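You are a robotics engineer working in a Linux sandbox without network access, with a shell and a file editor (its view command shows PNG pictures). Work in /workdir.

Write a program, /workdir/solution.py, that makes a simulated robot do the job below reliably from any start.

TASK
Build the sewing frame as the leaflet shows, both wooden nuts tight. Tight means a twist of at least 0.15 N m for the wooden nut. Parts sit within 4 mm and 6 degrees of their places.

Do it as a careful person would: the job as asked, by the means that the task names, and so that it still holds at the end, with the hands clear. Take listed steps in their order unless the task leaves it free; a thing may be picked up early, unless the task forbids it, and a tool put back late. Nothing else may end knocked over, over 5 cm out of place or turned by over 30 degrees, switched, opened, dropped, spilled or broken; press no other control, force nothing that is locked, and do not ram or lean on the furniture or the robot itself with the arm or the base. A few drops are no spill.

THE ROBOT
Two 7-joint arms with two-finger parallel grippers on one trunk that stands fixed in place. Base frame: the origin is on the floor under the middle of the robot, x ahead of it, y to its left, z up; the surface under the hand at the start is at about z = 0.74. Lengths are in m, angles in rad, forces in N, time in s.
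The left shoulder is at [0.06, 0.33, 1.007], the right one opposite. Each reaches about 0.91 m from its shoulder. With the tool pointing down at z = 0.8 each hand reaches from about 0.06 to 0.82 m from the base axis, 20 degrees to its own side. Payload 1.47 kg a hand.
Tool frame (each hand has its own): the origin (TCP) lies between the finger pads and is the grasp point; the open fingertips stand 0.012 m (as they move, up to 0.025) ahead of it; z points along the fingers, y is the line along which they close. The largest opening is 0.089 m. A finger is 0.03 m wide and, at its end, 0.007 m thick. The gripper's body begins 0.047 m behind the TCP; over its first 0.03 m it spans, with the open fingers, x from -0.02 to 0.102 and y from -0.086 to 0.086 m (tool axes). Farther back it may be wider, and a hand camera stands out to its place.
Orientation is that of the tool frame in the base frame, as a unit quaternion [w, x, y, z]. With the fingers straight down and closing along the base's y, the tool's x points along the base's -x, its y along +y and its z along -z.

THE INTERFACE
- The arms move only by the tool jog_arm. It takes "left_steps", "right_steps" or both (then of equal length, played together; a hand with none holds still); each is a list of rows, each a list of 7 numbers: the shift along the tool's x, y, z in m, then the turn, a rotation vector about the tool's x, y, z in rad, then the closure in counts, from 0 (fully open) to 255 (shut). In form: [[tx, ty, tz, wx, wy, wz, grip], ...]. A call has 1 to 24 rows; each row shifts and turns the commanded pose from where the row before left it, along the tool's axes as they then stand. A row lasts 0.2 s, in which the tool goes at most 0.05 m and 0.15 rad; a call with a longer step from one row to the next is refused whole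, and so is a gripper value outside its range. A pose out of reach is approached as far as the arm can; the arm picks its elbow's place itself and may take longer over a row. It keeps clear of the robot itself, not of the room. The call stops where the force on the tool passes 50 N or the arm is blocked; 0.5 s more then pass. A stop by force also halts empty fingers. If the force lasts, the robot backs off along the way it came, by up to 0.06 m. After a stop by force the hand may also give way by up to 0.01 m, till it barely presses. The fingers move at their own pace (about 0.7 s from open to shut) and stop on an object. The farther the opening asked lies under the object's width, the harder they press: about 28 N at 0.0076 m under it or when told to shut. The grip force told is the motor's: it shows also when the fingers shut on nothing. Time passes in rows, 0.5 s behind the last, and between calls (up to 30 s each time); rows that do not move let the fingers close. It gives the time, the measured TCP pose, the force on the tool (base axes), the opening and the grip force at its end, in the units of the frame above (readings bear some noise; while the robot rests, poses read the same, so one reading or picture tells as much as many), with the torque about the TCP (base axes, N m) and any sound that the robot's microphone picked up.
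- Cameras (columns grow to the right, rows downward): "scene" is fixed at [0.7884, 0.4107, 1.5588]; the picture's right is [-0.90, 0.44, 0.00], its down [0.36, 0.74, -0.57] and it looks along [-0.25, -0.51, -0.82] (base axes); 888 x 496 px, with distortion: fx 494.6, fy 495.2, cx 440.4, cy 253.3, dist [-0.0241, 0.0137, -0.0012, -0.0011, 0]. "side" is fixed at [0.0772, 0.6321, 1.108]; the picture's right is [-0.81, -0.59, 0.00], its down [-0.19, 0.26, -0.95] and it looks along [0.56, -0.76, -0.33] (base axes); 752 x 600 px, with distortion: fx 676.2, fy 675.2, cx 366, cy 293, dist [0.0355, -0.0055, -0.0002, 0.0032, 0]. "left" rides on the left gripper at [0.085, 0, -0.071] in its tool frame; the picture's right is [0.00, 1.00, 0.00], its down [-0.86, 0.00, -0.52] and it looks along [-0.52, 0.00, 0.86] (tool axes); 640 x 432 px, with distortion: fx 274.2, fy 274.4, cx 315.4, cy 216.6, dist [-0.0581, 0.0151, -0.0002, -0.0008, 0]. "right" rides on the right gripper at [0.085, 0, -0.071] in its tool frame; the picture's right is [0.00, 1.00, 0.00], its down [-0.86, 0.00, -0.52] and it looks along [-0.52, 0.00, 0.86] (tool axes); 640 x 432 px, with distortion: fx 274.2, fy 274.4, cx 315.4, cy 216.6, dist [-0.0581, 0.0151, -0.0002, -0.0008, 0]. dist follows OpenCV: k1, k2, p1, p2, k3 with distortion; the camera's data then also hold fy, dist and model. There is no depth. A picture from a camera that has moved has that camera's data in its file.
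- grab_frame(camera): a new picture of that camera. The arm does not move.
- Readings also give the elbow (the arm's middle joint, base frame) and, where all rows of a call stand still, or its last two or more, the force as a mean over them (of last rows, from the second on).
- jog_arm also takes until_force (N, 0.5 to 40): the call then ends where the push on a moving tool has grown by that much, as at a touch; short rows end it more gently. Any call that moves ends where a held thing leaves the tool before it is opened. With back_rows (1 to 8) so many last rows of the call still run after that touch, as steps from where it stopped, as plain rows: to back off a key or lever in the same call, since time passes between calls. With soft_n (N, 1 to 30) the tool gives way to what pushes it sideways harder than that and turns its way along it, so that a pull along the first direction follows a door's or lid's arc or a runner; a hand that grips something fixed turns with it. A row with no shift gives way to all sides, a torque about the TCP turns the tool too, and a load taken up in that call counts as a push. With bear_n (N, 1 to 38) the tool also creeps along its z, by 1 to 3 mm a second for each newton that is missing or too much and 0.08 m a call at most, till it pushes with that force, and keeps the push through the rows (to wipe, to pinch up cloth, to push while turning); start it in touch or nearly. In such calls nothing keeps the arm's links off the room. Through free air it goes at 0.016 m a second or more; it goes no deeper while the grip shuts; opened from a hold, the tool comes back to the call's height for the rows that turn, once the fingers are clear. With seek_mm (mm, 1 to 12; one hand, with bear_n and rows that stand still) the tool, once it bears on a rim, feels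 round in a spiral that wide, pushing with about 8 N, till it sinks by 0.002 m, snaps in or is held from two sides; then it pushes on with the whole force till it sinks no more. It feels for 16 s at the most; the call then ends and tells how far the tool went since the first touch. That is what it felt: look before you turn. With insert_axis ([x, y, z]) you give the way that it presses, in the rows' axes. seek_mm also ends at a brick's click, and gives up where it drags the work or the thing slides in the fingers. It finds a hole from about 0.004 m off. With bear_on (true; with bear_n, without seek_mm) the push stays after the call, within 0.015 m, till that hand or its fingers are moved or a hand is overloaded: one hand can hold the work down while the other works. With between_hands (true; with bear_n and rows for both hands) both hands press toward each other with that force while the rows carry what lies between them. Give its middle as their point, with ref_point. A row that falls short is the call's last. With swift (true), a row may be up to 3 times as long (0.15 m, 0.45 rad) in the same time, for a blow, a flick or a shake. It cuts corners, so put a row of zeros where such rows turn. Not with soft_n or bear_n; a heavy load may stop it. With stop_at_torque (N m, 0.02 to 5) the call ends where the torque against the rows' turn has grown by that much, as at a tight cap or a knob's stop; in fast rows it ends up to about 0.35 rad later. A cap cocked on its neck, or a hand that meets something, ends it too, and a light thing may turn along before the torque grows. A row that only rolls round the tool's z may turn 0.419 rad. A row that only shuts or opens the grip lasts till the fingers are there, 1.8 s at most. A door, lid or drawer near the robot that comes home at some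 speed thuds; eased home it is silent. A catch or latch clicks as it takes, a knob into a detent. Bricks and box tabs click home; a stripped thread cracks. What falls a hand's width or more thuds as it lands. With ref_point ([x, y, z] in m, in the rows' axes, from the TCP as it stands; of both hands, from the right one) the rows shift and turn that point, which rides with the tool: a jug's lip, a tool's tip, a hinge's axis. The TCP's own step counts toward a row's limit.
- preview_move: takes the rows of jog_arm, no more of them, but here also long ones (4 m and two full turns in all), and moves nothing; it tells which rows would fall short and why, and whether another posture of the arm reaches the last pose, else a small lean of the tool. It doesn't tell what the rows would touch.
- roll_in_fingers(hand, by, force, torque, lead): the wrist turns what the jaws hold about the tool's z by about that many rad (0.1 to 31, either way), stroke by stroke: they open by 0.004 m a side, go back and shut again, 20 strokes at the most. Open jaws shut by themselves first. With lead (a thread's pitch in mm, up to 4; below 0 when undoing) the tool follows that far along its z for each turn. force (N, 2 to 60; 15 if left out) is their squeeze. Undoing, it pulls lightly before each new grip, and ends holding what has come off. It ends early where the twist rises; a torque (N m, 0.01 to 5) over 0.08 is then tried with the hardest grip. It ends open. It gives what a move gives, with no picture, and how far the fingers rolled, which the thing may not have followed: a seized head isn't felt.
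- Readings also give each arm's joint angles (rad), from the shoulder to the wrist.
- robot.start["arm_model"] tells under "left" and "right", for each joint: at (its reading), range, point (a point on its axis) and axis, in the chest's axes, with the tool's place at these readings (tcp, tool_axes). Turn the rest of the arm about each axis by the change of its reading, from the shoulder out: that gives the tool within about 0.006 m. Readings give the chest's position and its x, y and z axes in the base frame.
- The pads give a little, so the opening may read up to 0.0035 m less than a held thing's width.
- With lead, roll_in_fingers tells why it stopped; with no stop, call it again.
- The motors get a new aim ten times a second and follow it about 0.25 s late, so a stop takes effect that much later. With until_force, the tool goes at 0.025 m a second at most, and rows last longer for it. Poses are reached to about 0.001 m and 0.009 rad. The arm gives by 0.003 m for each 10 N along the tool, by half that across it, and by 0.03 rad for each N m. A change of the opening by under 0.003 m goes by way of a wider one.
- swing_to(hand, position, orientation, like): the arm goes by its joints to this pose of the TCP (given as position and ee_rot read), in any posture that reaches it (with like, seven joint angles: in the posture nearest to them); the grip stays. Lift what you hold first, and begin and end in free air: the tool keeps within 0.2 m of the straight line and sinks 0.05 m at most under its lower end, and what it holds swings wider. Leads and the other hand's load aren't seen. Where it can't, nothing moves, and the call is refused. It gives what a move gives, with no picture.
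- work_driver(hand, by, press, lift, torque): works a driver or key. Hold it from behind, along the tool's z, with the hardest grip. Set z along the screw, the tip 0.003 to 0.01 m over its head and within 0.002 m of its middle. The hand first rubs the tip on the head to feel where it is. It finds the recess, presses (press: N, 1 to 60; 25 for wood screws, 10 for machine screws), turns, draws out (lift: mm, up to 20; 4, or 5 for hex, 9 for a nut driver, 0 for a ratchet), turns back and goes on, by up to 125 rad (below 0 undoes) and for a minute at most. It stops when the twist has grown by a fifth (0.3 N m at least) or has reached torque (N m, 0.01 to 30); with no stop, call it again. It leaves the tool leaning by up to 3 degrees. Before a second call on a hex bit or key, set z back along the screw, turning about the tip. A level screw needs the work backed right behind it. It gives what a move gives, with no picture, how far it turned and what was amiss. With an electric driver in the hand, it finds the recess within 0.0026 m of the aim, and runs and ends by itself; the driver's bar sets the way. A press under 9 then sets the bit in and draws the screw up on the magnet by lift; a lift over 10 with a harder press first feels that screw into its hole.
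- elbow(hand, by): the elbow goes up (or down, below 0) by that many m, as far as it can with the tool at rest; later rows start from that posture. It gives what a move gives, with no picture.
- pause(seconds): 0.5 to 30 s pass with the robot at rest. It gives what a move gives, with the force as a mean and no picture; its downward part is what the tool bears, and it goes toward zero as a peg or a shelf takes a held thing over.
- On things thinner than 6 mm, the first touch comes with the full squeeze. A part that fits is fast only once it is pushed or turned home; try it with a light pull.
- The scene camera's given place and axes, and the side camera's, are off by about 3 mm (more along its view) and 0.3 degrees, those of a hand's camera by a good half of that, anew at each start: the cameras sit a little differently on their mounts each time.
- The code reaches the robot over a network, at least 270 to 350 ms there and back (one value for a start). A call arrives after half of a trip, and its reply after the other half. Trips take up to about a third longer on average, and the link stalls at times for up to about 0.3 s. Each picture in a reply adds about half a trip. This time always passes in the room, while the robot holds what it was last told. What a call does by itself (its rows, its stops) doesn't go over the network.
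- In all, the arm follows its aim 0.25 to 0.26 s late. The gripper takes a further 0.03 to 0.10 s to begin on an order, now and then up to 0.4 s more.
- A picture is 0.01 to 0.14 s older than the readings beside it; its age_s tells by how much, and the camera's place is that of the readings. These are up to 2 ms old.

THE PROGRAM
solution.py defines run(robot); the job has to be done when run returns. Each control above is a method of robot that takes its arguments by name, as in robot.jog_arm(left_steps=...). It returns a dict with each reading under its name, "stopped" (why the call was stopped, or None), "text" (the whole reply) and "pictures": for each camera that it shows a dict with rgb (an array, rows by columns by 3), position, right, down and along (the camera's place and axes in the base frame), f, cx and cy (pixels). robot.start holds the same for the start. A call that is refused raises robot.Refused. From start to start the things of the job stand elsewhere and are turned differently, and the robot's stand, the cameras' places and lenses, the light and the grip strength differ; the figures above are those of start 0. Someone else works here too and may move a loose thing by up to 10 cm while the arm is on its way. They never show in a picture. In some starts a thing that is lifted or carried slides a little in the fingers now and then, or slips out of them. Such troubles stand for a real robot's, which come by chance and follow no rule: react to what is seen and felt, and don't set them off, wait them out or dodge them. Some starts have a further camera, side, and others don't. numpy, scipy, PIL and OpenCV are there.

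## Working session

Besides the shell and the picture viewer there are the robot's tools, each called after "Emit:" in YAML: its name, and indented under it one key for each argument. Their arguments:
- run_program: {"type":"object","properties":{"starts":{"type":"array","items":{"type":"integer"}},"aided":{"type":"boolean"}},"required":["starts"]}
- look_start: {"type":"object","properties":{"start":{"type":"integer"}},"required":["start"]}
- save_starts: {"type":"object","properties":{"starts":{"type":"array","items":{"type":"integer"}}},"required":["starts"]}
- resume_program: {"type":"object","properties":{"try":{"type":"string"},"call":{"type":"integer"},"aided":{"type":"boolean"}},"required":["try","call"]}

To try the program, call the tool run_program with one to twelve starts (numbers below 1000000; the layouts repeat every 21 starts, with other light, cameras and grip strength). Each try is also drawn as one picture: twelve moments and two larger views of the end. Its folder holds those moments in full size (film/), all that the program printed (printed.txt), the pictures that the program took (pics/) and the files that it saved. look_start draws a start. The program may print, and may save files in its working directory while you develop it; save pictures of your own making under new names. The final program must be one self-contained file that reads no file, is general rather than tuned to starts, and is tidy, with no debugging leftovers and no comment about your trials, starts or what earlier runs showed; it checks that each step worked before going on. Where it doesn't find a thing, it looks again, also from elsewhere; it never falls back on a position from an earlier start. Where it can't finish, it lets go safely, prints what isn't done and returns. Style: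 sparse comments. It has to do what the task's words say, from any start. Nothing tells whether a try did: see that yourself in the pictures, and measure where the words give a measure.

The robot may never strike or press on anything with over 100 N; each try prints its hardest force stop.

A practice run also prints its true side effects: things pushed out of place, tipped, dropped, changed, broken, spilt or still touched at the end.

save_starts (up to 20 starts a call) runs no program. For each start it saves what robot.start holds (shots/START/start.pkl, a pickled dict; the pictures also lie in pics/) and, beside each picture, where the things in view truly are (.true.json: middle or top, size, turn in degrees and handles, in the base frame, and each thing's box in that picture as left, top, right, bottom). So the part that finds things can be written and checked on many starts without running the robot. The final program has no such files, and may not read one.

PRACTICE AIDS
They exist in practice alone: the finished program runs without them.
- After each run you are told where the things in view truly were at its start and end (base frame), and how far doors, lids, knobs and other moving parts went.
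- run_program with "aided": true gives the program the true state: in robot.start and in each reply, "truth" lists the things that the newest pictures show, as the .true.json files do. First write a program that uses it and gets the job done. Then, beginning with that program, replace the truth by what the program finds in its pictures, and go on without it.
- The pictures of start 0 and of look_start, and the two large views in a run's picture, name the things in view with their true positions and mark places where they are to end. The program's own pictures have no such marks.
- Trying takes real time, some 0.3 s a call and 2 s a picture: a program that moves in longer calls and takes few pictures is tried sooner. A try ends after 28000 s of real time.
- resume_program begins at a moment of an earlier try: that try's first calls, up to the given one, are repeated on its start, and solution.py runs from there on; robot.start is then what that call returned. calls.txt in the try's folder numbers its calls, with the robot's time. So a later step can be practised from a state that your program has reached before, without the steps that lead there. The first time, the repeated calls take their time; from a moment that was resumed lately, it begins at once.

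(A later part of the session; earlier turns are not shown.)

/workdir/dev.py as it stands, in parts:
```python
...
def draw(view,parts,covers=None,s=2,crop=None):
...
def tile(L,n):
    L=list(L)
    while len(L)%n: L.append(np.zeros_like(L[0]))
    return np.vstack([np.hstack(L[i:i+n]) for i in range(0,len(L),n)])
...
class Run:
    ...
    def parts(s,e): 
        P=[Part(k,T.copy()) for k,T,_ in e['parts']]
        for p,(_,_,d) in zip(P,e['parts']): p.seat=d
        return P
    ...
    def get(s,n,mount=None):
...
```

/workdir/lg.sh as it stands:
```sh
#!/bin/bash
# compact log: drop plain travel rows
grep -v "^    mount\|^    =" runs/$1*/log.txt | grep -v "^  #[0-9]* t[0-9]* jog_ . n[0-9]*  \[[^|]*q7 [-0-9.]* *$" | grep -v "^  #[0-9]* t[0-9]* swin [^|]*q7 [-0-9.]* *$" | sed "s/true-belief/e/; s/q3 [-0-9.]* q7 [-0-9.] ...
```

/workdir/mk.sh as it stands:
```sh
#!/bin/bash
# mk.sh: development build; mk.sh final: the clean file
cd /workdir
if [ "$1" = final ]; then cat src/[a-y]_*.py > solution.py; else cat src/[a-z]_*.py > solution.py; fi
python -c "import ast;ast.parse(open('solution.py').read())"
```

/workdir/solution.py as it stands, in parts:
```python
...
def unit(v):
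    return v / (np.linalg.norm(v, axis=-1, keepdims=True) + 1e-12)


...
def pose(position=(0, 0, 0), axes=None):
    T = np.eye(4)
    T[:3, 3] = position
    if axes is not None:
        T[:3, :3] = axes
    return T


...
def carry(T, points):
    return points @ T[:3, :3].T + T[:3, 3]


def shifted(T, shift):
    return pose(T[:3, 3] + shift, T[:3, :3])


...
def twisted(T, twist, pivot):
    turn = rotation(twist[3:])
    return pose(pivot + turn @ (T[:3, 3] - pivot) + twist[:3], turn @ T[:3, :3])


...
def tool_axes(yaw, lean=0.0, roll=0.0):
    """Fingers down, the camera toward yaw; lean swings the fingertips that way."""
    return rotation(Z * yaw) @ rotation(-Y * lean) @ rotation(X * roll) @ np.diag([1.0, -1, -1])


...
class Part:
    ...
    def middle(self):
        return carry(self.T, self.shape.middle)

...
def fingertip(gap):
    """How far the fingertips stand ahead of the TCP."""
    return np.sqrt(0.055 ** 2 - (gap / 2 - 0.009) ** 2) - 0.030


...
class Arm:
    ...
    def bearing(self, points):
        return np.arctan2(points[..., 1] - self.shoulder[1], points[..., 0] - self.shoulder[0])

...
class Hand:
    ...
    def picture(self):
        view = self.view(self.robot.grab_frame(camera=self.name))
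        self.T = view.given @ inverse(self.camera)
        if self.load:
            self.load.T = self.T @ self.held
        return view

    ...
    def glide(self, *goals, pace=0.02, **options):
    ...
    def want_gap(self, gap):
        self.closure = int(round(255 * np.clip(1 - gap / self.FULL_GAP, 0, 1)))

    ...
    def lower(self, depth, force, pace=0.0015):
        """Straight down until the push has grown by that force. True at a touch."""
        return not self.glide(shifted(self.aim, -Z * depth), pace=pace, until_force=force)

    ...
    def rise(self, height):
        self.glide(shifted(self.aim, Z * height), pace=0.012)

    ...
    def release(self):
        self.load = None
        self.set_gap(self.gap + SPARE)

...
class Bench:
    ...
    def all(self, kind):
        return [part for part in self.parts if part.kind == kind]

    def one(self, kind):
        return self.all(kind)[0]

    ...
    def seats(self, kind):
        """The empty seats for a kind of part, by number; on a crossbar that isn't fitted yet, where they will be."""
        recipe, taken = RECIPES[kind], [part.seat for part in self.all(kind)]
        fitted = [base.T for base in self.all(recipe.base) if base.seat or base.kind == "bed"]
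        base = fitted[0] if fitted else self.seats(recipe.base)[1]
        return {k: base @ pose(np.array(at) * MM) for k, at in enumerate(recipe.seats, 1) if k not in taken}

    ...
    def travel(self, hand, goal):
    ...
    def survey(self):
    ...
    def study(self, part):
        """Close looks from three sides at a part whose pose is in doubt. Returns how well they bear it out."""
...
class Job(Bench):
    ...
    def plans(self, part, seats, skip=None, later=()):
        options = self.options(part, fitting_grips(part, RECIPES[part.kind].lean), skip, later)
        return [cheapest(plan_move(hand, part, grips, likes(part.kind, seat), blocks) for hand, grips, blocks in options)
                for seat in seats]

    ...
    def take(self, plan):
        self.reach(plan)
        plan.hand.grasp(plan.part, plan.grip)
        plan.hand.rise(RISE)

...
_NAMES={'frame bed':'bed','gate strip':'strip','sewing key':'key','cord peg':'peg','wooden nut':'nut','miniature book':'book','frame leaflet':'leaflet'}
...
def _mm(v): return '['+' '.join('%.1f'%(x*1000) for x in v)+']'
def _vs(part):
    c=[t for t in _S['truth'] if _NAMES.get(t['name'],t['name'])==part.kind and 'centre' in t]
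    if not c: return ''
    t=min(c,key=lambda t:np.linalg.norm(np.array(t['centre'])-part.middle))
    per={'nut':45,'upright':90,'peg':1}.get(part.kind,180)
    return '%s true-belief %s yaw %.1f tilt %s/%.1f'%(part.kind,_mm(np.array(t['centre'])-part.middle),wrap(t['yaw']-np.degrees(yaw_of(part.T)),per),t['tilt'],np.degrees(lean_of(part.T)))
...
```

Emit:
run_program:
  starts: [3,12,11,15,17,19,21,22,23,25,27,29]
  aided: true

```text
start 3: the program ran to its end; ended at 1498 s after 672 calls; force stops 0; side effects: none; picture: runs/023_start3/film.png
truly, at the start (base frame, m): frame bed middle [0.715, -0.13, 0.755], turned -90.0 degrees; upright middle [0.829, -0.077, 0.828], turned 46.0 degrees; upright middle [0.588, 0.101, 0.828], turned 162.0 degrees; crossbar middle [0.614, -0.11, 0.748], turned -92.0 degrees; gate strip middle [0.53, -0.136, 0.751], turned -90.0 degrees; sewing key middle [0.575, -0.34, 0.777], turned -90.0 degrees; cord peg middle [0.554, -0.255, 0.763], turned -72.0 degrees; sewing key middle [0.619, -0.34, 0.777], turned -90.0 degrees; cord peg middle [0.544, -0.419, 0.763], turned -2.0 degrees; sewing key middle [0.663, -0.34, 0.777], turned -90.0 degrees; cord peg middle [0.582, -0.395, 0.763], turned -179.0 degrees; wooden nut middle [0.552, 0.031, 0.747], turned 124.0 degrees; wooden nut middle [0.559, 0.199, 0.747], turned 125.0 degrees; peg block middle [0.685, -0.34, 0.757], turned -90.0 degrees; cover of the sketches book middle [0.408, -0.715, 0.771], turned to -0.0 degrees (shut 0.0, open 178.0); notebook middle [0.406, -0.715, 0.764], turned 0.0 degrees
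truly, at the end (base frame, m): frame bed middle [0.715, -0.13, 0.755], turned -90.0 degrees; upright middle [0.693, -0.014, 0.836], turned 88.0 degrees; upright middle [0.693, -0.245, 0.836], turned 178.0 degrees; crossbar middle [0.693, -0.13, 0.898], turned -90.0 degrees; gate strip middle [0.669, -0.129, 0.769], turned 90.0 degrees; sewing key middle [0.705, -0.184, 0.773], turned -90.0 degrees; cord peg middle [0.693, -0.076, 0.903], turned -72.0 degrees; sewing key middle [0.704, -0.075, 0.773], turned 90.0 degrees; cord peg middle [0.693, -0.13, 0.903], turned 43.0 degrees; sewing key middle [0.705, -0.129, 0.773], turned -90.0 degrees; cord peg middle [0.693, -0.185, 0.903], turned -179.0 degrees; wooden nut middle [0.693, -0.245, 0.913], turned 101.0 degrees; wooden nut middle [0.693, -0.014, 0.913], turned 93.0 degrees; brown mailer right front ear middle [0.556, 0.393, 0.741], turned to -0.0 degrees (shut 90.0, open 0.0)
truly, parts that move: cover of the sketches book turns from 0 (shut) to 178 (open) degrees: -0 at the start, -0 to -0 on the way, -0 at the end; brown mailer right front ear turns from 90 (shut) to 0 (open) degrees: -0 at the start, -0 to -0 on the way, -0 at the end; brown mailer right inner wall turns from 90 (shut) to 0 (open) degrees: -0 at the start, -0 to -0 on the way, -0 at the end; brown mailer right wall top turns from 90 (shut) to 0 (open) degrees: -0 at the start, -0 to -0 on the way, -0 at the end; cover of the day book book turns from 0 (shut) to 178 (open) degrees: -0 at the start, -0 to -0 on the way, -0 at the end
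Trouble: the strip slipped out.
The sewing frame is built.
VERDICT ok worst 1.5 []

start 12: the program ran to its end; ended at 1408 s after 603 calls; force stops 0; side effects: none; picture: runs/023_start12/film.png
truly, at the start (base frame, m): frame bed middle [0.711, -0.096, 0.755], turned -89.0 degrees; upright middle [0.574, 0.231, 0.828], turned 9.0 degrees; upright middle [0.613, 0.176, 0.828], turned 44.0 degrees; crossbar middle [0.606, -0.035, 0.748], turned -93.0 degrees; gate strip middle [0.544, -0.15, 0.751], turned -97.0 degrees; sewing key middle [0.534, -0.304, 0.777], turned -96.0 degrees; cord peg middle [0.606, -0.245, 0.763], turned 44.0 degrees; sewing key middle [0.577, -0.309, 0.777], turned -96.0 degrees; cord peg middle [0.82, -0.11, 0.763], turned -91.0 degrees; sewing key middle [0.621, -0.313, 0.777], turned -96.0 degrees; cord peg middle [0.503, -0.131, 0.763], turned 20.0 degrees; wooden nut middle [0.835, -0.046, 0.747], turned 86.0 degrees; wooden nut middle [0.532, -0.005, 0.747], turned 143.0 degrees; peg block middle [0.643, -0.316, 0.757], turned -96.0 degrees
truly, at the end (base frame, m): frame bed middle [0.711, -0.096, 0.755], turned -89.0 degrees; upright middle [0.687, 0.019, 0.836], turned -2.0 degrees; upright middle [0.691, -0.211, 0.836], turned -1.0 degrees; crossbar middle [0.689, -0.097, 0.898], turned -89.0 degrees; gate strip middle [0.666, -0.097, 0.769], turned -89.0 degrees; sewing key middle [0.702, -0.095, 0.773], turned -88.0 degrees; cord peg middle [0.687, -0.041, 0.903], turned 60.0 degrees; sewing key middle [0.701, -0.041, 0.773], turned -89.0 degrees; cord peg middle [0.689, -0.097, 0.903], turned -30.0 degrees; sewing key middle [0.702, -0.15, 0.773], turned -89.0 degrees; cord peg middle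 [0.69, -0.152, 0.903], turned 21.0 degrees; wooden nut middle [0.687, 0.019, 0.913], turned 5.0 degrees; wooden nut middle [0.691, -0.211, 0.913], turned 137.0 degrees; endpaper sheet middle [0.11, -0.665, 1.06]; brown mailer right front ear middle [0.556, 0.442, 0.741], turned to -0.0 degrees (shut 90.0, open 0.0)
truly, parts that move: brown mailer right front ear turns from 90 (shut) to 0 (open) degrees: -0 at the start, -0 to -0 on the way, -0 at the end; brown mailer right inner wall turns from 90 (shut) to 0 (open) degrees: -0 at the start, -0 to -0 on the way, -0 at the end; brown mailer right wall top turns from 90 (shut) to 0 (open) degrees: -0 at the start, -0 to -0 on the way, -0 at the end; cover of the sketches book turns from 0 (shut) to 178 (open) degrees: -0 at the start, -0 to -0 on the way, -0 at the end; cover of the day book book turns from 0 (shut) to 178 (open) degrees: -0 at the start, -0 to -0 on the way, -0 at the end
The sewing frame is built.
VERDICT ok worst 1.6 []

start 11: the program ran to its end; ended at 1027 s after 390 calls; force stops 0; side effects: none; picture: runs/023_start11/film.png
truly, at the start (base frame, m): frame bed middle [0.42, -0.021, 0.755], turned -84.0 degrees; upright middle [0.55, 0.089, 0.828], turned -154.0 degrees; upright middle [0.607, 0.244, 0.828], turned 27.0 degrees; crossbar middle [0.293, -0.009, 0.748], turned -95.0 degrees; gate strip middle [0.226, -0.02, 0.751], turned -78.0 degrees; sewing key middle [0.329, -0.222, 0.777], turned -88.0 degrees; cord peg middle [0.607, -0.281, 0.763], turned -50.0 degrees; sewing key middle [0.373, -0.22, 0.777], turned -88.0 degrees; cord peg middle [0.495, -0.293, 0.763], turned -49.0 degrees; sewing key middle [0.417, -0.218, 0.777], turned -88.0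 degrees; cord peg middle [0.253, -0.29, 0.763], turned 176.0 degrees; wooden nut middle [0.321, 0.205, 0.747], turned -42.0 degrees; wooden nut middle [0.238, 0.273, 0.747], turned -129.0 degrees; upright block middle [0.445, 0.185, 0.755], turned -90.0 degrees; peg block middle [0.439, -0.217, 0.757], turned -88.0 degrees; miniature book middle [0.385, 0.315, 0.749], turned -87.0 degrees
truly, at the end (base frame, m): frame bed middle [0.42, -0.021, 0.755], turned -84.0 degrees; upright middle [0.411, -0.137, 0.836], turned -177.0 degrees; upright middle [0.386, 0.091, 0.836], turned 4.0 degrees; crossbar middle [0.399, -0.023, 0.898], turned -84.0 degrees; gate strip middle [0.375, -0.025, 0.769], turned -84.0 degrees; sewing key middle [0.411, -0.022, 0.773], turned -84.0 degrees; cord peg middle [0.399, -0.023, 0.903], turned -13.0 degrees; sewing key middle [0.404, 0.033, 0.773], turned -84.0 degrees; cord peg middle [0.393, 0.032, 0.903], turned -42.0 degrees; sewing key middle [0.416, -0.076, 0.773], turned -84.0 degrees; cord peg middle [0.405, -0.077, 0.903], turned 152.0 degrees; wooden nut middle [0.386, 0.091, 0.913], turned -40.0 degrees; wooden nut middle [0.411, -0.137, 0.913], turned 64.0 degrees; miniature book middle [0.385, 0.315, 0.749], turned -87.0 degrees; peg block middle [0.439, -0.217, 0.757], turned -88.0 degrees; brown mailer right inner wall middle [0.335, 0.419, 0.741], turned to -0.0 degrees (shut 90.0, open 0.0)
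truly, parts that move: brown mailer right inner wall turns from 90 (shut) to 0 (open) degrees: -0 at the start, -0 to -0 on the way, -0 at the end; brown mailer right wall top turns from 90 (shut) to 0 (open) degrees: -0 at the start, -0 to -0 on the way, -0 at the end; cover of the sketches book turns from 0 (shut) to 178 (open) degrees: -0 at the start, -0 to -0 on the way, -0 at the end; cover of the day book book turns from 0 (shut) to 178 (open) degrees: -0 at the start, -0 to -0 on the way, -0 at the end
The sewing frame is built.
VERDICT ok worst 1.5 []

start 15: the program ran to its end; ended at 1356 s after 615 calls; force stops 0; side effects: none; picture: runs/023_start15/film.png
truly, at the start (base frame, m): frame bed middle [0.411, -0.048, 0.755], turned -91.0 degrees; upright middle [0.534, 0.101, 0.828], turned 12.0 degrees; upright middle [0.247, 0.187, 0.828], turned 32.0 degrees; crossbar middle [0.284, -0.032, 0.748], turned -90.0 degrees; gate strip middle [0.235, -0.106, 0.751], turned 90.0 degrees; sewing key middle [0.286, -0.259, 0.777], turned -83.0 degrees; cord peg middle [0.324, -0.314, 0.763], turned -110.0 degrees; sewing key middle [0.33, -0.254, 0.777], turned -83.0 degrees; cord peg middle [0.214, -0.286, 0.763], turned -142.0 degrees; sewing key middle [0.374, -0.249, 0.777], turned -83.0 degrees; cord peg middle [0.507, -0.101, 0.763], turned 112.0 degrees; wooden nut middle [0.293, 0.288, 0.747], turned -165.0 degrees; wooden nut middle [0.331, 0.197, 0.747], turned 9.0 degrees; peg block middle [0.395, -0.246, 0.757], turned -83.0 degrees; upright block middle [0.445, 0.185, 0.755], turned -90.0 degrees; frame leaflet middle [0.678, -0.062, 0.873], turned -92.0 degrees
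truly, at the end (base frame, m): frame bed middle [0.41, -0.048, 0.755], turned -91.0 degrees; upright middle [0.386, -0.163, 0.836], turned -3.0 degrees; upright middle [0.39, 0.067, 0.836], turned -3.0 degrees; crossbar middle [0.388, -0.047, 0.898], turned -91.0 degrees; gate strip middle [0.365, -0.047, 0.769], turned 89.0 degrees; sewing key middle [0.401, 0.007, 0.773], turned -89.0 degrees; cord peg middle [0.389, 0.008, 0.903], turned -112.0 degrees; sewing key middle [0.4, -0.047, 0.773], turned -91.0 degrees; cord peg middle [0.388, -0.102, 0.903], turned -113.0 degrees; sewing key middle [0.4, -0.103, 0.773], turned -91.0 degrees; cord peg middle [0.389, -0.047, 0.903], turned 110.0 degrees; wooden nut middle [0.39, 0.067, 0.913], turned -159.0 degrees; wooden nut middle [0.386, -0.163, 0.913], turned 3.0 degrees; miniature book middle [0.385, 0.315, 0.749], turned -87.0 degrees; peg block middle [0.397, -0.246, 0.757], turned -83.0 degrees; brown mailer right inner wall middle [0.335, 0.419, 0.741], turned to -0.0 degrees (shut 90.0, open 0.0)
truly, parts that move: brown mailer right inner wall turns from 90 (shut) to 0 (open) degrees: -0 at the start, -0 to -0 on the way, -0 at the end; brown mailer right wall top turns from 90 (shut) to 0 (open) degrees: -0 at the start, -0 to -0 on the way, -0 at the end; cover of the sketches book turns from 0 (shut) to 178 (open) degrees: -0 at the start, -0 to -0 on the way, -0 at the end; cover of the day book book turns from 0 (shut) to 178 (open) degrees: -0 at the start, -0 to -0 on the way, -0 at the end
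Trouble: the key slipped out.
The sewing frame is built.
VERDICT ok worst 1.2 []

start 17: the program ran to its end; ended at 1238 s after 500 calls; force stops 0; side effects: none; picture: runs/023_start17/film.png
truly, at the start (base frame, m): frame bed middle [0.511, -0.012, 0.755], turned -92.0 degrees; upright middle [0.643, 0.282, 0.828], turned 34.0 degrees; upright middle [0.643, 0.089, 0.828], turned -16.0 degrees; crossbar middle [0.395, 0.055, 0.748], turned -92.0 degrees; gate strip middle [0.33, -0.009, 0.751], turned 104.0 degrees; sewing key middle [0.401, -0.254, 0.777], turned -82.0 degrees; cord peg middle [0.693, -0.291, 0.763], turned 8.0 degrees; sewing key middle [0.445, -0.248, 0.777], turned -82.0 degrees; cord peg middle [0.612, -0.128, 0.763], turned 61.0 degrees; sewing key middle [0.488, -0.242, 0.777], turned -82.0 degrees; cord peg middle [0.322, -0.149, 0.763], turned -163.0 degrees; wooden nut middle [0.331, 0.156, 0.747], turned 121.0 degrees; wooden nut middle [0.322, 0.288, 0.747], turned 148.0 degrees; upright block middle [0.545, 0.185, 0.755], turned -90.0 degrees; peg block middle [0.51, -0.239, 0.757], turned -82.0 degrees; miniature book middle [0.485, 0.315, 0.749], turned -87.0 degrees
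truly, at the end (base frame, m): frame bed middle [0.511, -0.012, 0.755], turned -92.0 degrees; upright middle [0.493, 0.103, 0.836], turned -5.0 degrees; upright middle [0.485, -0.126, 0.836], turned -4.0 degrees; crossbar middle [0.488, -0.011, 0.898], turned -92.0 degrees; gate strip middle [0.466, -0.011, 0.769], turned 88.0 degrees; sewing key middle [0.501, -0.012, 0.773], turned -93.0 degrees; cord peg middle [0.49, 0.044, 0.903], turned 36.0 degrees; sewing key middle [0.503, 0.043, 0.773], turned -92.0 degrees; cord peg middle [0.489, -0.011, 0.903], turned 149.0 degrees; sewing key middle [0.499, -0.067, 0.773], turned -92.0 degrees; cord peg middle [0.487, -0.067, 0.903], turned 180.0 degrees; wooden nut middle [0.485, -0.126, 0.913], turned 58.0 degrees; wooden nut middle [0.493, 0.103, 0.913], turned 123.0 degrees; miniature book middle [0.485, 0.315, 0.749], turned -87.0 degrees; brown mailer right inner wall middle [0.435, 0.419, 0.741], turned to -0.0 degrees (shut 90.0, open 0.0); brown mailer right wall top middle [0.435, 0.45, 0.741], turned to -0.0 degrees (shut 90.0, open 0.0)
truly, parts that move: brown mailer right inner wall turns from 90 (shut) to 0 (open) degrees: -0 at the start, -0 to -0 on the way, -0 at the end; brown mailer right wall top turns from 90 (shut) to 0 (open) degrees: -0 at the start, -0 to -0 on the way, -0 at the end; brown mailer right back ear turns from 90 (shut) to 0 (open) degrees: 0 at the start, 0 to 0 on the way, 0 at the end; brown mailer right lid wing turns from 90 (shut) to 0 (open) degrees: 0 at the start, 0 to 0 on the way, 0 at the end
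Trouble: the upright slipped out.
Trouble: the crossbar doesn't look seated.
The sewing frame is built.
VERDICT ok worst 1.1 []

start 19: the program ran to its end; ended at 923 s after 325 calls; force stops 0; side effects: none; picture: runs/023_start19/film.png
truly, at the start (base frame, m): frame bed middle [0.692, -0.061, 0.755], turned -90.0 degrees; upright middle [0.797, -0.065, 0.828], turned -72.0 degrees; upright middle [0.584, 0.104, 0.828], turned -110.0 degrees; crossbar middle [0.583, -0.097, 0.748], turned -87.0 degrees; gate strip middle [0.469, -0.163, 0.751], turned -92.0 degrees; sewing key middle [0.532, -0.348, 0.777], turned -82.0 degrees; cord peg middle [0.695, -0.239, 0.763], turned -171.0 degrees; sewing key middle [0.576, -0.342, 0.777], turned -82.0 degrees; cord peg middle [0.792, -0.131, 0.763], turned 22.0 degrees; sewing key middle [0.619, -0.336, 0.777], turned -82.0 degrees; cord peg middle [0.63, -0.247, 0.763], turned 85.0 degrees; wooden nut middle [0.525, 0.132, 0.747], turned 166.0 degrees; wooden nut middle [0.541, 0.293, 0.747], turned 162.0 degrees; miniature book middle [0.635, 0.265, 0.749], turned -87.0 degrees; upright block middle [0.695, 0.135, 0.755], turned -90.0 degrees; brown mailer right inner wall middle [0.585, 0.369, 0.741], turned to -0.0 degrees (shut 90.0, open 0.0)
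truly, at the end (base frame, m): frame bed middle [0.692, -0.061, 0.755], turned -90.0 degrees; upright middle [0.67, -0.176, 0.836], turned -92.0 degrees; upright middle [0.67, 0.054, 0.836], turned -93.0 degrees; crossbar middle [0.67, -0.062, 0.898], turned -90.0 degrees; gate strip middle [0.647, -0.061, 0.769], turned -90.0 degrees; sewing key middle [0.682, -0.061, 0.773], turned -90.0 degrees; cord peg middle [0.669, -0.117, 0.903], turned -171.0 degrees; sewing key middle [0.682, -0.007, 0.773], turned -90.0 degrees; cord peg middle [0.67, -0.062, 0.903], turned 76.0 degrees; sewing key middle [0.682, -0.117, 0.773], turned -90.0 degrees; cord peg middle [0.67, -0.007, 0.903], turned 85.0 degrees; wooden nut middle [0.67, -0.176, 0.913], turned 147.0 degrees; wooden nut middle [0.67, 0.054, 0.913], turned 155.0 degrees; brown mailer right front ear middle [0.506, 0.442, 0.741], turned to -0.0 degrees (shut 90.0, open 0.0); endpaper sheet middle [0.06, -0.665, 1.06]
truly, parts that move: brown mailer right inner wall turns from 90 (shut) to 0 (open) degrees: -0 at the start, -0 to -0 on the way, -0 at the end; brown mailer right front ear turns from 90 (shut) to 0 (open) degrees: -0 at the start, -0 to -0 on the way, -0 at the end; brown mailer right lid wing turns from 90 (shut) to 0 (open) degrees: 0 at the start, 0 to 0 on the way, 0 at the end; brown mailer right wall top turns from 90 (shut) to 0 (open) degrees: -0 at the start, -0 to -0 on the way, -0 at the end; cover of the sketches book turns from 0 (shut) to 178 (open) degrees: -0 at the start, -0 to -0 on the way, -0 at the end; cover of the day book book turns from 0 (shut) to 178 (open) degrees: -0 at the start, -0 to -0 on the way, -0 at the end
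The sewing frame is built.
VERDICT ok worst 1.4 []

start 21: the program ran to its end; ended at 1328 s after 533 calls; force stops 0; side effects: none; picture: runs/023_start21/film.png
truly, at the start (base frame, m): frame bed middle [0.61, -0.02, 0.755], turned -89.0 degrees; upright middle [0.752, -0.016, 0.828], turned -149.0 degrees; upright middle [0.779, 0.228, 0.828], turned 9.0 degrees; crossbar middle [0.493, -0.023, 0.748], turned -88.0 degrees; gate strip middle [0.421, 0.046, 0.751], turned 93.0 degrees; sewing key middle [0.443, -0.25, 0.777], turned -84.0 degrees; cord peg middle [0.731, -0.083, 0.763], turned -124.0 degrees; sewing key middle [0.487, -0.245, 0.777], turned -84.0 degrees; cord peg middle [0.569, -0.325, 0.763], turned -122.0 degrees; sewing key middle [0.53, -0.241, 0.777], turned -84.0 degrees; cord peg middle [0.588, -0.202, 0.77], turned 84.0 degrees; wooden nut middle [0.474, 0.167, 0.747], turned -144.0 degrees; wooden nut middle [0.46, 0.244, 0.747], turned 35.0 degrees; peg block middle [0.552, -0.238, 0.757], turned -84.0 degrees; upright block middle [0.645, 0.185, 0.755], turned -90.0 degrees; miniature book middle [0.585, 0.315, 0.749], turned -87.0 degrees
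truly, at the end (base frame, m): frame bed middle [0.61, -0.02, 0.755], turned -89.0 degrees; upright middle [0.59, -0.135, 0.836], turned 179.0 degrees; upright middle [0.586, 0.095, 0.836], turned 89.0 degrees; crossbar middle [0.589, -0.019, 0.898], turned -89.0 degrees; gate strip middle [0.566, -0.021, 0.769], turned 91.0 degrees; sewing key middle [0.6, -0.019, 0.773], turned -89.0 degrees; cord peg middle [0.588, 0.035, 0.903], turned -93.0 degrees; sewing key middle [0.599, 0.036, 0.773], turned -89.0 degrees; cord peg middle [0.589, -0.019, 0.903], turned -122.0 degrees; sewing key middle [0.602, -0.075, 0.773], turned -89.0 degrees; cord peg middle [0.589, -0.075, 0.903], turned 79.0 degrees; wooden nut middle [0.59, -0.135, 0.913], turned -163.0 degrees; wooden nut middle [0.586, 0.095, 0.913], turned 8.0 degrees; brown mailer right front ear middle [0.456, 0.493, 0.741], turned to -0.0 degrees (shut 90.0, open 0.0); peg block middle [0.552, -0.238, 0.757], turned -84.0 degrees; brown mailer right inner wall middle [0.535, 0.419, 0.741], turned to -0.0 degrees (shut 90.0, open 0.0)
truly, parts that move: brown mailer right front ear turns from 90 (shut) to 0 (open) degrees: -0 at the start, -0 to -0 on the way, -0 at the end; brown mailer right inner wall turns from 90 (shut) to 0 (open) degrees: -0 at the start, -0 to -0 on the way, -0 at the end; brown mailer right wall top turns from 90 (shut) to 0 (open) degrees: -0 at the start, -0 to -0 on the way, -0 at the end; cover of the sketches book turns from 0 (shut) to 178 (open) degrees: -0 at the start, -0 to -0 on the way, -0 at the end; cover of the day book book turns from 0 (shut) to 178 (open) degrees: -0 at the start, -0 to -0 on the way, -0 at the end; brown mailer right lid wing turns from 90 (shut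) to 0 (open) degrees: 0 at the start, 0 to 0 on the way, 0 at the end
Trouble: the key was dropped on purpose.
Trouble: the key was dropped on purpose.
Trouble: the upright was dropped on purpose.
The sewing frame is built.
VERDICT ok worst 1.7 []

start 22: the program ran to its end; ended at 1874 s after 851 calls; force stops 0; side effects: none; picture: runs/023_start22/film.png
truly, at the start (base frame, m): frame bed middle [0.64, -0.071, 0.755], turned -96.0 degrees; upright middle [0.494, 0.227, 0.828], turned 176.0 degrees; upright middle [0.646, 0.201, 0.828], turned -25.0 degrees; crossbar middle [0.504, -0.081, 0.748], turned -86.0 degrees; gate strip middle [0.448, -0.153, 0.751], turned -85.0 degrees; sewing key middle [0.475, -0.29, 0.777], turned -90.0 degrees; cord peg middle [0.667, -0.26, 0.771], turned -174.0 degrees; sewing key middle [0.519, -0.29, 0.777], turned -90.0 degrees; cord peg middle [0.655, -0.363, 0.763], turned 81.0 degrees; sewing key middle [0.563, -0.29, 0.777], turned -90.0 degrees; cord peg middle [0.512, -0.245, 0.763], turned 48.0 degrees; wooden nut middle [0.48, 0.139, 0.747], turned 175.0 degrees; wooden nut middle [0.432, -0.004, 0.747], turned 132.0 degrees; upright block middle [0.645, 0.135, 0.755], turned -90.0 degrees; miniature book middle [0.585, 0.265, 0.749], turned -87.0 degrees; peg block middle [0.585, -0.29, 0.757], turned -90.0 degrees
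truly, at the end (base frame, m): frame bed middle [0.64, -0.071, 0.755], turned -96.0 degrees; upright middle [0.607, -0.183, 0.836], turned 172.0 degrees; upright middle [0.629, 0.046, 0.836], turned -8.0 degrees; crossbar middle [0.619, -0.068, 0.898], turned -96.0 degrees; gate strip middle [0.595, -0.066, 0.769], turned -96.0 degrees; sewing key middle [0.634, -0.016, 0.773], turned -96.0 degrees; cord peg middle [0.613, -0.123, 0.903], turned -166.0 degrees; sewing key middle [0.63, -0.07, 0.773], turned -96.0 degrees; cord peg middle [0.578, -0.242, 0.748], turned -73.0 degrees; sewing key middle [0.624, -0.125, 0.773], turned -93.0 degrees; cord peg middle [0.619, -0.068, 0.903], turned 56.0 degrees; wooden nut middle [0.629, 0.046, 0.913], turned 131.0 degrees; wooden nut middle [0.607, -0.183, 0.913], turned 101.0 degrees; brown mailer right front ear middle [0.456, 0.443, 0.741], turned to -0.0 degrees (shut 90.0, open 0.0); brown mailer right inner wall middle [0.535, 0.369, 0.741], turned to -0.0 degrees (shut 90.0, open 0.0); brown mailer right outer wall middle [0.535, 0.432, 0.741], turned to -0.0 degrees (shut 90.0, open 0.0)
truly, parts that move: brown mailer right front ear turns from 90 (shut) to 0 (open) degrees: -0 at the start, -0 to -0 on the way, -0 at the end; brown mailer right inner wall turns from 90 (shut) to 0 (open) degrees: -0 at the start, -0 to -0 on the way, -0 at the end; brown mailer right wall top turns from 90 (shut) to 0 (open) degrees: -0 at the start, -0 to -0 on the way, -0 at the end; brown mailer right lid wing turns from 90 (shut) to 0 (open) degrees: 0 at the start, 0 to 0 on the way, 0 at the end; brown mailer right back ear turns from 90 (shut) to 0 (open) degrees: 0 at the start, 0 to 0 on the way, 0 at the end; brown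 mailer tuck flap turns from 90 (shut) to 0 (open) degrees: -0 at the start, -0 to -0 on the way, -0 at the end; brown mailer lid turns from 90 (shut) to 0 (open) degrees: -0 at the start, -0 to -0 on the way, -0 at the end; brown mailer right outer wall turns from 90 (shut) to 0 (open) degrees: -0 at the start, -0 to -0 on the way, -0 at the end
Trouble: the crossbar was dropped on purpose.
Trouble: the nut was dropped on purpose.
Trouble: the peg was dropped on purpose.
Trouble: the peg isn't where it was.
Trouble: no hand can take the peg.
Trouble: no hand can take the peg.
Trouble: no hand can take the peg.
Trouble: no hand can take the peg.
Trouble: no hand can take the peg.
Trouble: no hand can take the peg.
Trouble: no hand can take the peg.
Trouble: no hand can take the peg.
Not fitted: 1 x peg
VERDICT BAD worst 54.0 [('peg', 54, 0)]

start 23: the program ran to its end; ended at 974 s after 534 calls; force stops 0; side effects: none; picture: runs/023_start23/film.png
truly, at the start (base frame, m): frame bed middle [0.424, -0.024, 0.755], turned -88.0 degrees; upright middle [0.54, 0.049, 0.828], turned -9.0 degrees; upright middle [0.555, 0.301, 0.828], turned -103.0 degrees; crossbar middle [0.308, 0.004, 0.748], turned -89.0 degrees; gate strip middle [0.224, 0.072, 0.751], turned -80.0 degrees; sewing key middle [0.247, -0.267, 0.777], turned -86.0 degrees; cord peg middle [0.616, -0.316, 0.763], turned -75.0 degrees; sewing key middle [0.291, -0.264, 0.777], turned -86.0 degrees; cord peg middle [0.32, -0.164, 0.763], turned -98.0 degrees; sewing key middle [0.334, -0.261, 0.777], turned -86.0 degrees; cord peg middle [0.242, -0.145, 0.763], turned 143.0 degrees; wooden nut middle [0.286, 0.272, 0.747], turned 164.0 degrees; wooden nut middle [0.302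, 0.183, 0.747], turned -75.0 degrees; upright block middle [0.445, 0.185, 0.755], turned -90.0 degrees; peg block middle [0.356, -0.26, 0.757], turned -86.0 degrees; frame leaflet middle [0.685, -0.018, 0.873], turned -90.0 degrees
truly, at the end (base frame, m): frame bed middle [0.424, -0.024, 0.755], turned -88.0 degrees; upright middle [0.54, 0.049, 0.828], turned -9.0 degrees; upright middle [0.555, 0.301, 0.828], turned -103.0 degrees; crossbar middle [0.307, 0.004, 0.748], turned -89.0 degrees; gate strip middle [0.338, 0.015, 0.747], turned -87.0 degrees; sewing key middle [0.247, -0.267, 0.777], turned -86.0 degrees; cord peg middle [0.616, -0.316, 0.763], turned -75.0 degrees; sewing key middle [0.291, -0.264, 0.777], turned -86.0 degrees; cord peg middle [0.32, -0.164, 0.763], turned -98.0 degrees; sewing key middle [0.334, -0.261, 0.777], turned -86.0 degrees; cord peg middle [0.242, -0.145, 0.763], turned 143.0 degrees; wooden nut middle [0.286, 0.272, 0.747], turned 164.0 degrees; wooden nut middle [0.302, 0.183, 0.747], turned -75.0 degrees; peg block middle [0.356, -0.26, 0.757], turned -86.0 degrees; miniature book middle [0.385, 0.315, 0.749], turned -87.0 degrees; brown mailer right inner wall middle [0.335, 0.419, 0.741], turned to -0.0 degrees (shut 90.0, open 0.0)
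truly, parts that move: brown mailer right inner wall turns from 90 (shut) to 0 (open) degrees: -0 at the start, -0 to -0 on the way, -0 at the end
Trouble: the strip was dropped on purpose.
Trouble: no hand can take the crossbar.
Trouble: no hand can take the crossbar.
Trouble: no hand can take the crossbar.
Trouble: no hand can take the crossbar.
Trouble: no hand can take the crossbar.
Trouble: no hand can take the crossbar.
Trouble: no hand can take the crossbar.
Trouble: no hand can take the crossbar.
Not fitted: 1 x strip, 3 x key, 2 x upright, 1 x crossbar, 2 x nut, 3 x peg
VERDICT BAD worst 377.6 [('strip', 62, 90), ('key', 302, 0), ('key', 250, 0), ('key', 199, 0), ('upright', 148, 0), ('upright', 231, 0), ('crossbar', 180, 0), ('nut', 213, 0), ('nut', 378, 0), ('peg', 252, 0), ('peg', 214, 0), ('peg', 184, 0)]

start 25: the program ran to its end; ended at 1764 s after 793 calls; force stops 0; side effects: none; picture: runs/023_start25/film.png
truly, at the start (base frame, m): frame bed middle [0.616, -0.047, 0.755], turned -91.0 degrees; upright middle [0.759, -0.098, 0.828], turned -94.0 degrees; upright middle [0.758, 0.191, 0.828], turned -66.0 degrees; crossbar middle [0.497, -0.063, 0.748], turned -94.0 degrees; gate strip middle [0.448, 0.028, 0.751], turned 89.0 degrees; sewing key middle [0.427, -0.26, 0.777], turned -91.0 degrees; cord peg middle [0.417, -0.209, 0.763], turned -8.0 degrees; sewing key middle [0.471, -0.261, 0.777], turned -91.0 degrees; cord peg middle [0.764, -0.312, 0.763], turned -156.0 degrees; sewing key middle [0.515, -0.262, 0.777], turned -91.0 degrees; cord peg middle [0.72, -0.326, 0.763], turned 57.0 degrees; wooden nut middle [0.454, 0.237, 0.747], turned -47.0 degrees; wooden nut middle [0.734, 0.069, 0.747], turned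 -15.0 degrees; peg block middle [0.537, -0.263, 0.757], turned -91.0 degrees; upright block middle [0.645, 0.185, 0.755], turned -90.0 degrees; miniature book middle [0.585, 0.315, 0.749], turned -87.0 degrees
truly, at the end (base frame, m): frame bed middle [0.615, -0.047, 0.755], turned -91.0 degrees; upright middle [0.592, -0.161, 0.836], turned -93.0 degrees; upright middle [0.595, 0.068, 0.836], turned -93.0 degrees; crossbar middle [0.593, -0.046, 0.898], turned -91.0 degrees; gate strip middle [0.571, -0.046, 0.769], turned 89.0 degrees; sewing key middle [0.606, 0.008, 0.773], turned -91.0 degrees; cord peg middle [0.592, -0.101, 0.903], turned -65.0 degrees; sewing key middle [0.605, -0.102, 0.773], turned -91.0 degrees; sewing key middle [0.606, -0.046, 0.773], turned -91.0 degrees; cord peg middle [0.594, -0.046, 0.903], turned 56.0 degrees; wooden nut middle [0.595, 0.068, 0.913], turned -66.0 degrees; wooden nut middle [0.592, -0.161, 0.913], turned 139.0 degrees; peg block middle [0.537, -0.263, 0.757], turned -91.0 degrees; brown mailer right front ear middle [0.456, 0.493, 0.741], turned to -0.0 degrees (shut 90.0, open 0.0); brown mailer right inner wall middle [0.535, 0.419, 0.741], turned to -0.0 degrees (shut 90.0, open 0.0); endpaper sheet middle [0.01, -0.615, 1.06]
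truly, parts that move: cover of the sketches book turns from 0 (shut) to 178 (open) degrees: -0 at the start, -0 to -0 on the way, -0 at the end; brown mailer right front ear turns from 90 (shut) to 0 (open) degrees: -0 at the start, -0 to -0 on the way, -0 at the end; brown mailer right inner wall turns from 90 (shut) to 0 (open) degrees: -0 at the start, -0 to -0 on the way, -0 at the end; cover of the day book book turns from 0 (shut) to 178 (open) degrees: -0 at the start, -0 to -0 on the way, -0 at the end; brown mailer right wall top turns from 90 (shut) to 0 (open) degrees: -0 at the start, -0 to -0 on the way, -0 at the end; brown mailer right lid wing turns from 90 (shut) to 0 (open) degrees: 0 at the start, 0 to 0 on the way, 0 at the end
Trouble: the upright was dropped on purpose.
Trouble: the nut was dropped on purpose.
Trouble: the nut slipped out.
Trouble: the peg was dropped on purpose.
The sewing frame is built.
VERDICT ok worst 1.8 []

start 27: the program ran to its end; ended at 1755 s after 803 calls; force stops 0; side effects: none; picture: runs/023_start27/film.png
truly, at the start (base frame, m): frame bed middle [0.651, -0.079, 0.755], turned -91.0 degrees; upright middle [0.51, 0.143, 0.828], turned 129.0 degrees; upright middle [0.809, 0.158, 0.828], turned -147.0 degrees; crossbar middle [0.533, -0.082, 0.748], turned -91.0 degrees; gate strip middle [0.49, -0.08, 0.751], turned -90.0 degrees; sewing key middle [0.527, -0.28, 0.777], turned -92.0 degrees; cord peg middle [0.479, -0.21, 0.763], turned 25.0 degrees; sewing key middle [0.571, -0.281, 0.777], turned -92.0 degrees; cord peg middle [0.591, -0.342, 0.763], turned -18.0 degrees; sewing key middle [0.615, -0.282, 0.777], turned -92.0 degrees; cord peg middle [0.869, -0.311, 0.763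], turned 31.0 degrees; wooden nut middle [0.583, 0.194, 0.747], turned -4.0 degrees; wooden nut middle [0.528, 0.262, 0.747], turned 55.0 degrees; upright block middle [0.695, 0.135, 0.755], turned -90.0 degrees; miniature book middle [0.635, 0.265, 0.749], turned -87.0 degrees; peg block middle [0.637, -0.283, 0.757], turned -92.0 degrees
truly, at the end (base frame, m): frame bed middle [0.651, -0.079, 0.755], turned -91.0 degrees; upright middle [0.627, -0.194, 0.836], turned 86.0 degrees; upright middle [0.63, 0.036, 0.836], turned 177.0 degrees; crossbar middle [0.629, -0.078, 0.898], turned -91.0 degrees; gate strip middle [0.605, -0.078, 0.769], turned -91.0 degrees; sewing key middle [0.64, -0.134, 0.773], turned 89.0 degrees; cord peg middle [0.628, -0.134, 0.903], turned -6.0 degrees; sewing key middle [0.64, -0.079, 0.773], turned -91.0 degrees; cord peg middle [0.629, -0.079, 0.903], turned 28.0 degrees; sewing key middle [0.642, -0.024, 0.773], turned -91.0 degrees; cord peg middle [0.629, -0.023, 0.903], turned 90.0 degrees; wooden nut middle [0.63, 0.036, 0.913], turned -31.0 degrees; wooden nut middle [0.626, -0.194, 0.913], turned 0.0 degrees; brown mailer right front ear middle [0.506, 0.442, 0.741], turned to -0.0 degrees (shut 90.0, open 0.0); endpaper sheet middle [0.06, -0.665, 1.06]
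truly, parts that move: brown mailer right front ear turns from 90 (shut) to 0 (open) degrees: -0 at the start, -0 to -0 on the way, -0 at the end; brown mailer right inner wall turns from 90 (shut) to 0 (open) degrees: -0 at the start, -0 to -0 on the way, -0 at the end; brown mailer right wall top turns from 90 (shut) to 0 (open) degrees: -0 at the start, -0 to -0 on the way, -0 at the end; cover of the sketches book turns from 0 (shut) to 178 (open) degrees: -0 at the start, -0 to -0 on the way, -0 at the end; cover of the day book book turns from 0 (shut) to 178 (open) degrees: -0 at the start, -0 to -0 on the way, -0 at the end
Trouble: the key was dropped on purpose.
Trouble: the upright was dropped on purpose.
Trouble: the peg was dropped on purpose.
The sewing frame is built.
VERDICT ok worst 1.2 []

start 29: the program ran to its end; ended at 1268 s after 518 calls; force stops 0; side effects: none; picture: runs/023_start29/film.png
truly, at the start (base frame, m): frame bed middle [0.612, -0.14, 0.755], turned -93.0 degrees; upright middle [0.732, 0.007, 0.828], turned 105.0 degrees; upright middle [0.698, 0.213, 0.828], turned 41.0 degrees; crossbar middle [0.503, -0.113, 0.748], turned -93.0 degrees; gate strip middle [0.433, -0.079, 0.751], turned -80.0 degrees; sewing key middle [0.45, -0.364, 0.777], turned -85.0 degrees; cord peg middle [0.472, -0.284, 0.763], turned 37.0 degrees; sewing key middle [0.494, -0.36, 0.777], turned -85.0 degrees; cord peg middle [0.412, -0.197, 0.763], turned 46.0 degrees; sewing key middle [0.538, -0.356, 0.777], turned -85.0 degrees; cord peg middle [0.803, -0.337, 0.763], turned 61.0 degrees; wooden nut middle [0.509, 0.087, 0.747], turned 146.0 degrees; wooden nut middle [0.437, 0.09, 0.747], turned -43.0 degrees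; peg block middle [0.56, -0.354, 0.757], turned -85.0 degrees; upright block middle [0.645, 0.085, 0.755], turned -90.0 degrees; miniature book middle [0.585, 0.215, 0.749], turned -87.0 degrees
truly, at the end (base frame, m): frame bed middle [0.612, -0.14, 0.755], turned -93.0 degrees; upright middle [0.585, -0.254, 0.836], turned 85.0 degrees; upright middle [0.596, -0.024, 0.836], turned -5.0 degrees; crossbar middle [0.59, -0.139, 0.898], turned -93.0 degrees; gate strip middle [0.567, -0.138, 0.769], turned -93.0 degrees; sewing key middle [0.605, -0.085, 0.773], turned -92.0 degrees; cord peg middle [0.587, -0.194, 0.903], turned 35.0 degrees; sewing key middle [0.602, -0.14, 0.773], turned -93.0 degrees; cord peg middle [0.592, -0.085, 0.903], turned 28.0 degrees; sewing key middle [0.6, -0.194, 0.773], turned -92.0 degrees; cord peg middle [0.59, -0.139, 0.903], turned 120.0 degrees; wooden nut middle [0.596, -0.024, 0.913], turned 176.0 degrees; wooden nut middle [0.585, -0.254, 0.913], turned -86.0 degrees; brown mailer right front ear middle [0.456, 0.393, 0.741], turned to -0.0 degrees (shut 90.0, open 0.0); brown mailer right inner wall middle [0.535, 0.319, 0.741], turned to -0.0 degrees (shut 90.0, open 0.0); brown mailer right wall top middle [0.535, 0.35, 0.741], turned to -0.0 degrees (shut 90.0, open 0.0)
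truly, parts that move: brown mailer right front ear turns from 90 (shut) to 0 (open) degrees: -0 at the start, -0 to -0 on the way, -0 at the end; cover of the sketches book turns from 0 (shut) to 178 (open) degrees: -0 at the start, -0 to -0 on the way, -0 at the end; brown mailer right inner wall turns from 90 (shut) to 0 (open) degrees: -0 at the start, -0 to -0 on the way, -0 at the end; brown mailer right wall top turns from 90 (shut) to 0 (open) degrees: -0 at the start, -0 to -0 on the way, -0 at the end; brown mailer right back ear turns from 90 (shut) to 0 (open) degrees: 0 at the start, 0 to 0 on the way, 0 at the end; cover of the day book book turns from 0 (shut) to 178 (open) degrees: -0 at the start, -0 to -0 on the way, -0 at the end; brown mailer right lid wing turns from 90 (shut) to 0 (open) degrees: 0 at the start, 0 to 0 on the way, 0 at the end
Trouble: the strip was dropped on purpose.
Trouble: the nut was dropped on purpose.
Trouble: the nut was dropped on purpose.
The sewing frame is built.
VERDICT ok worst 1.3 []
```

```bash
cd /workdir && rm -rf src_023 && cp -r src src_023; export OMP_NUM_THREADS=1 OPENBLAS_NUM_THREADS=1; ./lg.sh 023_start22 150 | grep -v "#\|fit \|held" | tail -42 | head -24; ./lg.sh 023_start23 150 | grep -v "#\|fit \|held" | head -24
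cat > t20.py <<'E'
from dev import *
ims=[]
for run,kind in(('023_start22','peg'),('023_start23','strip')):
    r=Run(run); e=[e for e in r.ev if e['tag']=='study'][-1]; P=r.parts(e); p=[q for q in P if q.kind==kind and not q.seat][0]
    for n in(e['pics']-2,e['pics']-1):
        v,_=r.get(n); ims.append(draw(v,[p],P,1,(p.middle,160)))
cv2.imwrite('v/a.png',tile(ims,4))
E
python t20.py
```

```text
> study peg[577.7 -242.7 748.5] 
< study peg e [-0.2 0.5 -0.5] yaw -0.5 tilt 90/90.6 0.66
> relay peg[578.2 -242.5 748.5] 
< TROUBLE relay no hand can take the peg peg e [-0.2 0.5 -0.5] yaw -0.5 tilt 90/90.6
> resurvey  
< resurvey  
> study peg[577.7 -242.8 748.5] 
< study peg e [-0.5 0.6 -0.6] yaw 0.3 tilt 90/90.7 0.71
> relay peg[578.5 -242.6 748.6] 
< TROUBLE relay no hand can take the peg peg e [-0.5 0.6 -0.6] yaw 0.3 tilt 90/90.7
> resurvey  
< resurvey  
> study peg[577.6 -242.7 748.6] 
< study peg e [-0.4 0.6 -0.9] yaw -0.0 tilt 90/91.0 0.61
> relay peg[578.4 -242.6 748.9] 
< TROUBLE relay no hand can take the peg peg e [-0.4 0.6 -0.9] yaw -0.0 tilt 90/91.0
> resurvey  
< resurvey  
> study peg[578.2 -242.5 748.9] 
< study peg e [-0.2 0.7 -0.4] yaw 0.3 tilt 90/90.7 0.69
> relay peg[578.2 -242.7 748.4] 
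< TROUBLE relay no hand can take the peg peg e [-0.2 0.7 -0.4] yaw 0.3 tilt 90/90.7
> resurvey  
< resurvey  
> survey  
< survey  
DROPS {0, 3, 7}
> take strip[223.1 71.5 751.0] right cost 0.4 lean 0 w 14+14
< take strip e [-0.3 1.0 -0.1] yaw 0.3 tilt 0/0.3 
> put strip[225.3 71.0 800.1] right cost 0.4 lean 0 w 14+14
DROP strip [352.9 -8.3 801.4]
< TROUBLE put the strip was dropped on purpose strip e [112.7 -56.0 -53.1] yaw -6.7 tilt 90/0.3
> let_go strip[225.3 71.0 800.1] 
< let_go strip e [112.7 -56.0 -53.1] yaw -6.7 tilt 90/0.3 
> resurvey  
< resurvey  
> study strip[337.6 14.6 747.0] 
< study strip e [-0.7 0.5 -0.5] yaw -0.0 tilt 90/93.6 0.77
> relay strip[338.7 14.5 747.5] 
> relay crossbar[306.5 3.5 748.0] 
< TROUBLE relay no hand can take the crossbar crossbar e [0.5 0.5 0.0] yaw 0.2 tilt 0/0.0
< TROUBLE relay no hand can take the crossbar strip e [-0.7 0.5 -0.5] yaw -0.0 tilt 90/93.6
> resurvey  
< resurvey  
> study strip[337.9 14.5 747.5] 
< study strip e [0.0 -0.3 -1.1] yaw -0.1 tilt 90/93.6 0.76
> relay strip[338.0 15.3 748.1] 
> relay crossbar[306.5 3.4 748.0] 
```

View /workdir/v/a.png

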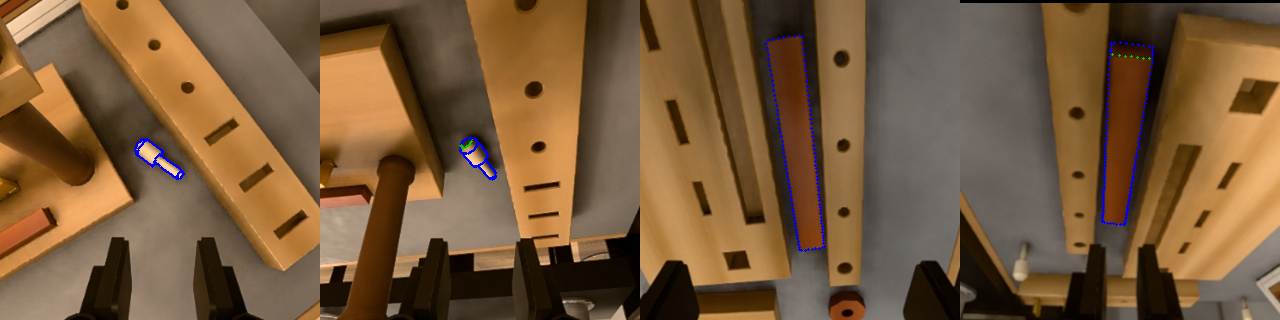

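```bash
cd /workdir && ./mk.sh && cat >> solution.py <<'E'

def _truth(hand,part):
    hand.picture(); c=[t for t in _S['truth'] if _NAMES.get(t['name'],t['name'])==part.kind and 'centre' in t]
    t=min(c,key=lambda t:np.linalg.norm(np.array(t['centre'])-part.middle)); return np.array(t['centre']),t['yaw'],t['tilt']
def _drag(job,hand,part,shift,force,lean=0,roll=0,at=None):
    at=part.middle if at is None else at
    top=np.r_[at[:2],carry(part.T,part.shape.corners)[:,2].max()]
    R=tool_axes(hand.arm.bearing(top),lean,roll); tips=np.array([[x,y,fingertip(0)] for x in(-.015,.015) for y in(-.007,.007)])@R.T
    low=tips[tips[:,2]<tips[:,2].min()+1e-4].mean(0)
    T=pose(top-low,R); hand.want_gap(0); job.travel(hand,shifted(T,Z*0.03)); a=_truth(hand,part)
    hand.lower(0.04,3,0.003); hand.glide(shifted(hand.aim,shift),pace=0.004,bear_n=force,insert_axis=(-hand.aim[2,:3]).tolist()); f=hand.force; hand.aim=hand.T; hand.rise(0.04)
    part.T=shifted(part.T,shift); b=_truth(hand,part); part.T=shifted(part.T,b[0]-part.middle)
    print(part.kind,'force',force,'lean',lean,roll,'asked',_mm(shift),'moved',_mm(b[0]-a[0]),a[1:],b[1:],f)
def _build(self):
    self.survey(); L,Rr=self.hands
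    c=self.one('crossbar'); _drag(self,Rr,c,-X*0.025,4); _drag(self,Rr,c,X*0.025,8,0.5,0)
    n=min(self.all('nut'),key=lambda p:p.middle[1]); _drag(self,L,n,-Y*0.03,4); _drag(self,L,n,Y*0.03,4,0.4,0.4)
    p=min(self.all('peg'),key=lambda p:p.middle[1]); plan=self.plans(p,[self.seats('peg')[1]])[0]; self.take(plan); h=plan.hand
    h.glide(shifted(twisted(h.aim,np.r_[0,0,0,0.3*h.aim[:3,1]],p.middle),-Z*0.04)); h.release(); h.rise(0.05); p.T=shifted(p.T,-Z*0.05); self.study(p); print(_vs(p))
    ax=unit(p.T[:3,2]*[1,1,0]); _drag(self,Rr,p,ax*0.03,4,at=carry(p.T,Z*0.034)); self.study(p); _drag(self,Rr,p,np.cross(ax,Z)*0.03,4,at=carry(p.T,Z*0.034))
Job.build=_build
_verdict=lambda:None
E
```

```text
(no output)
```

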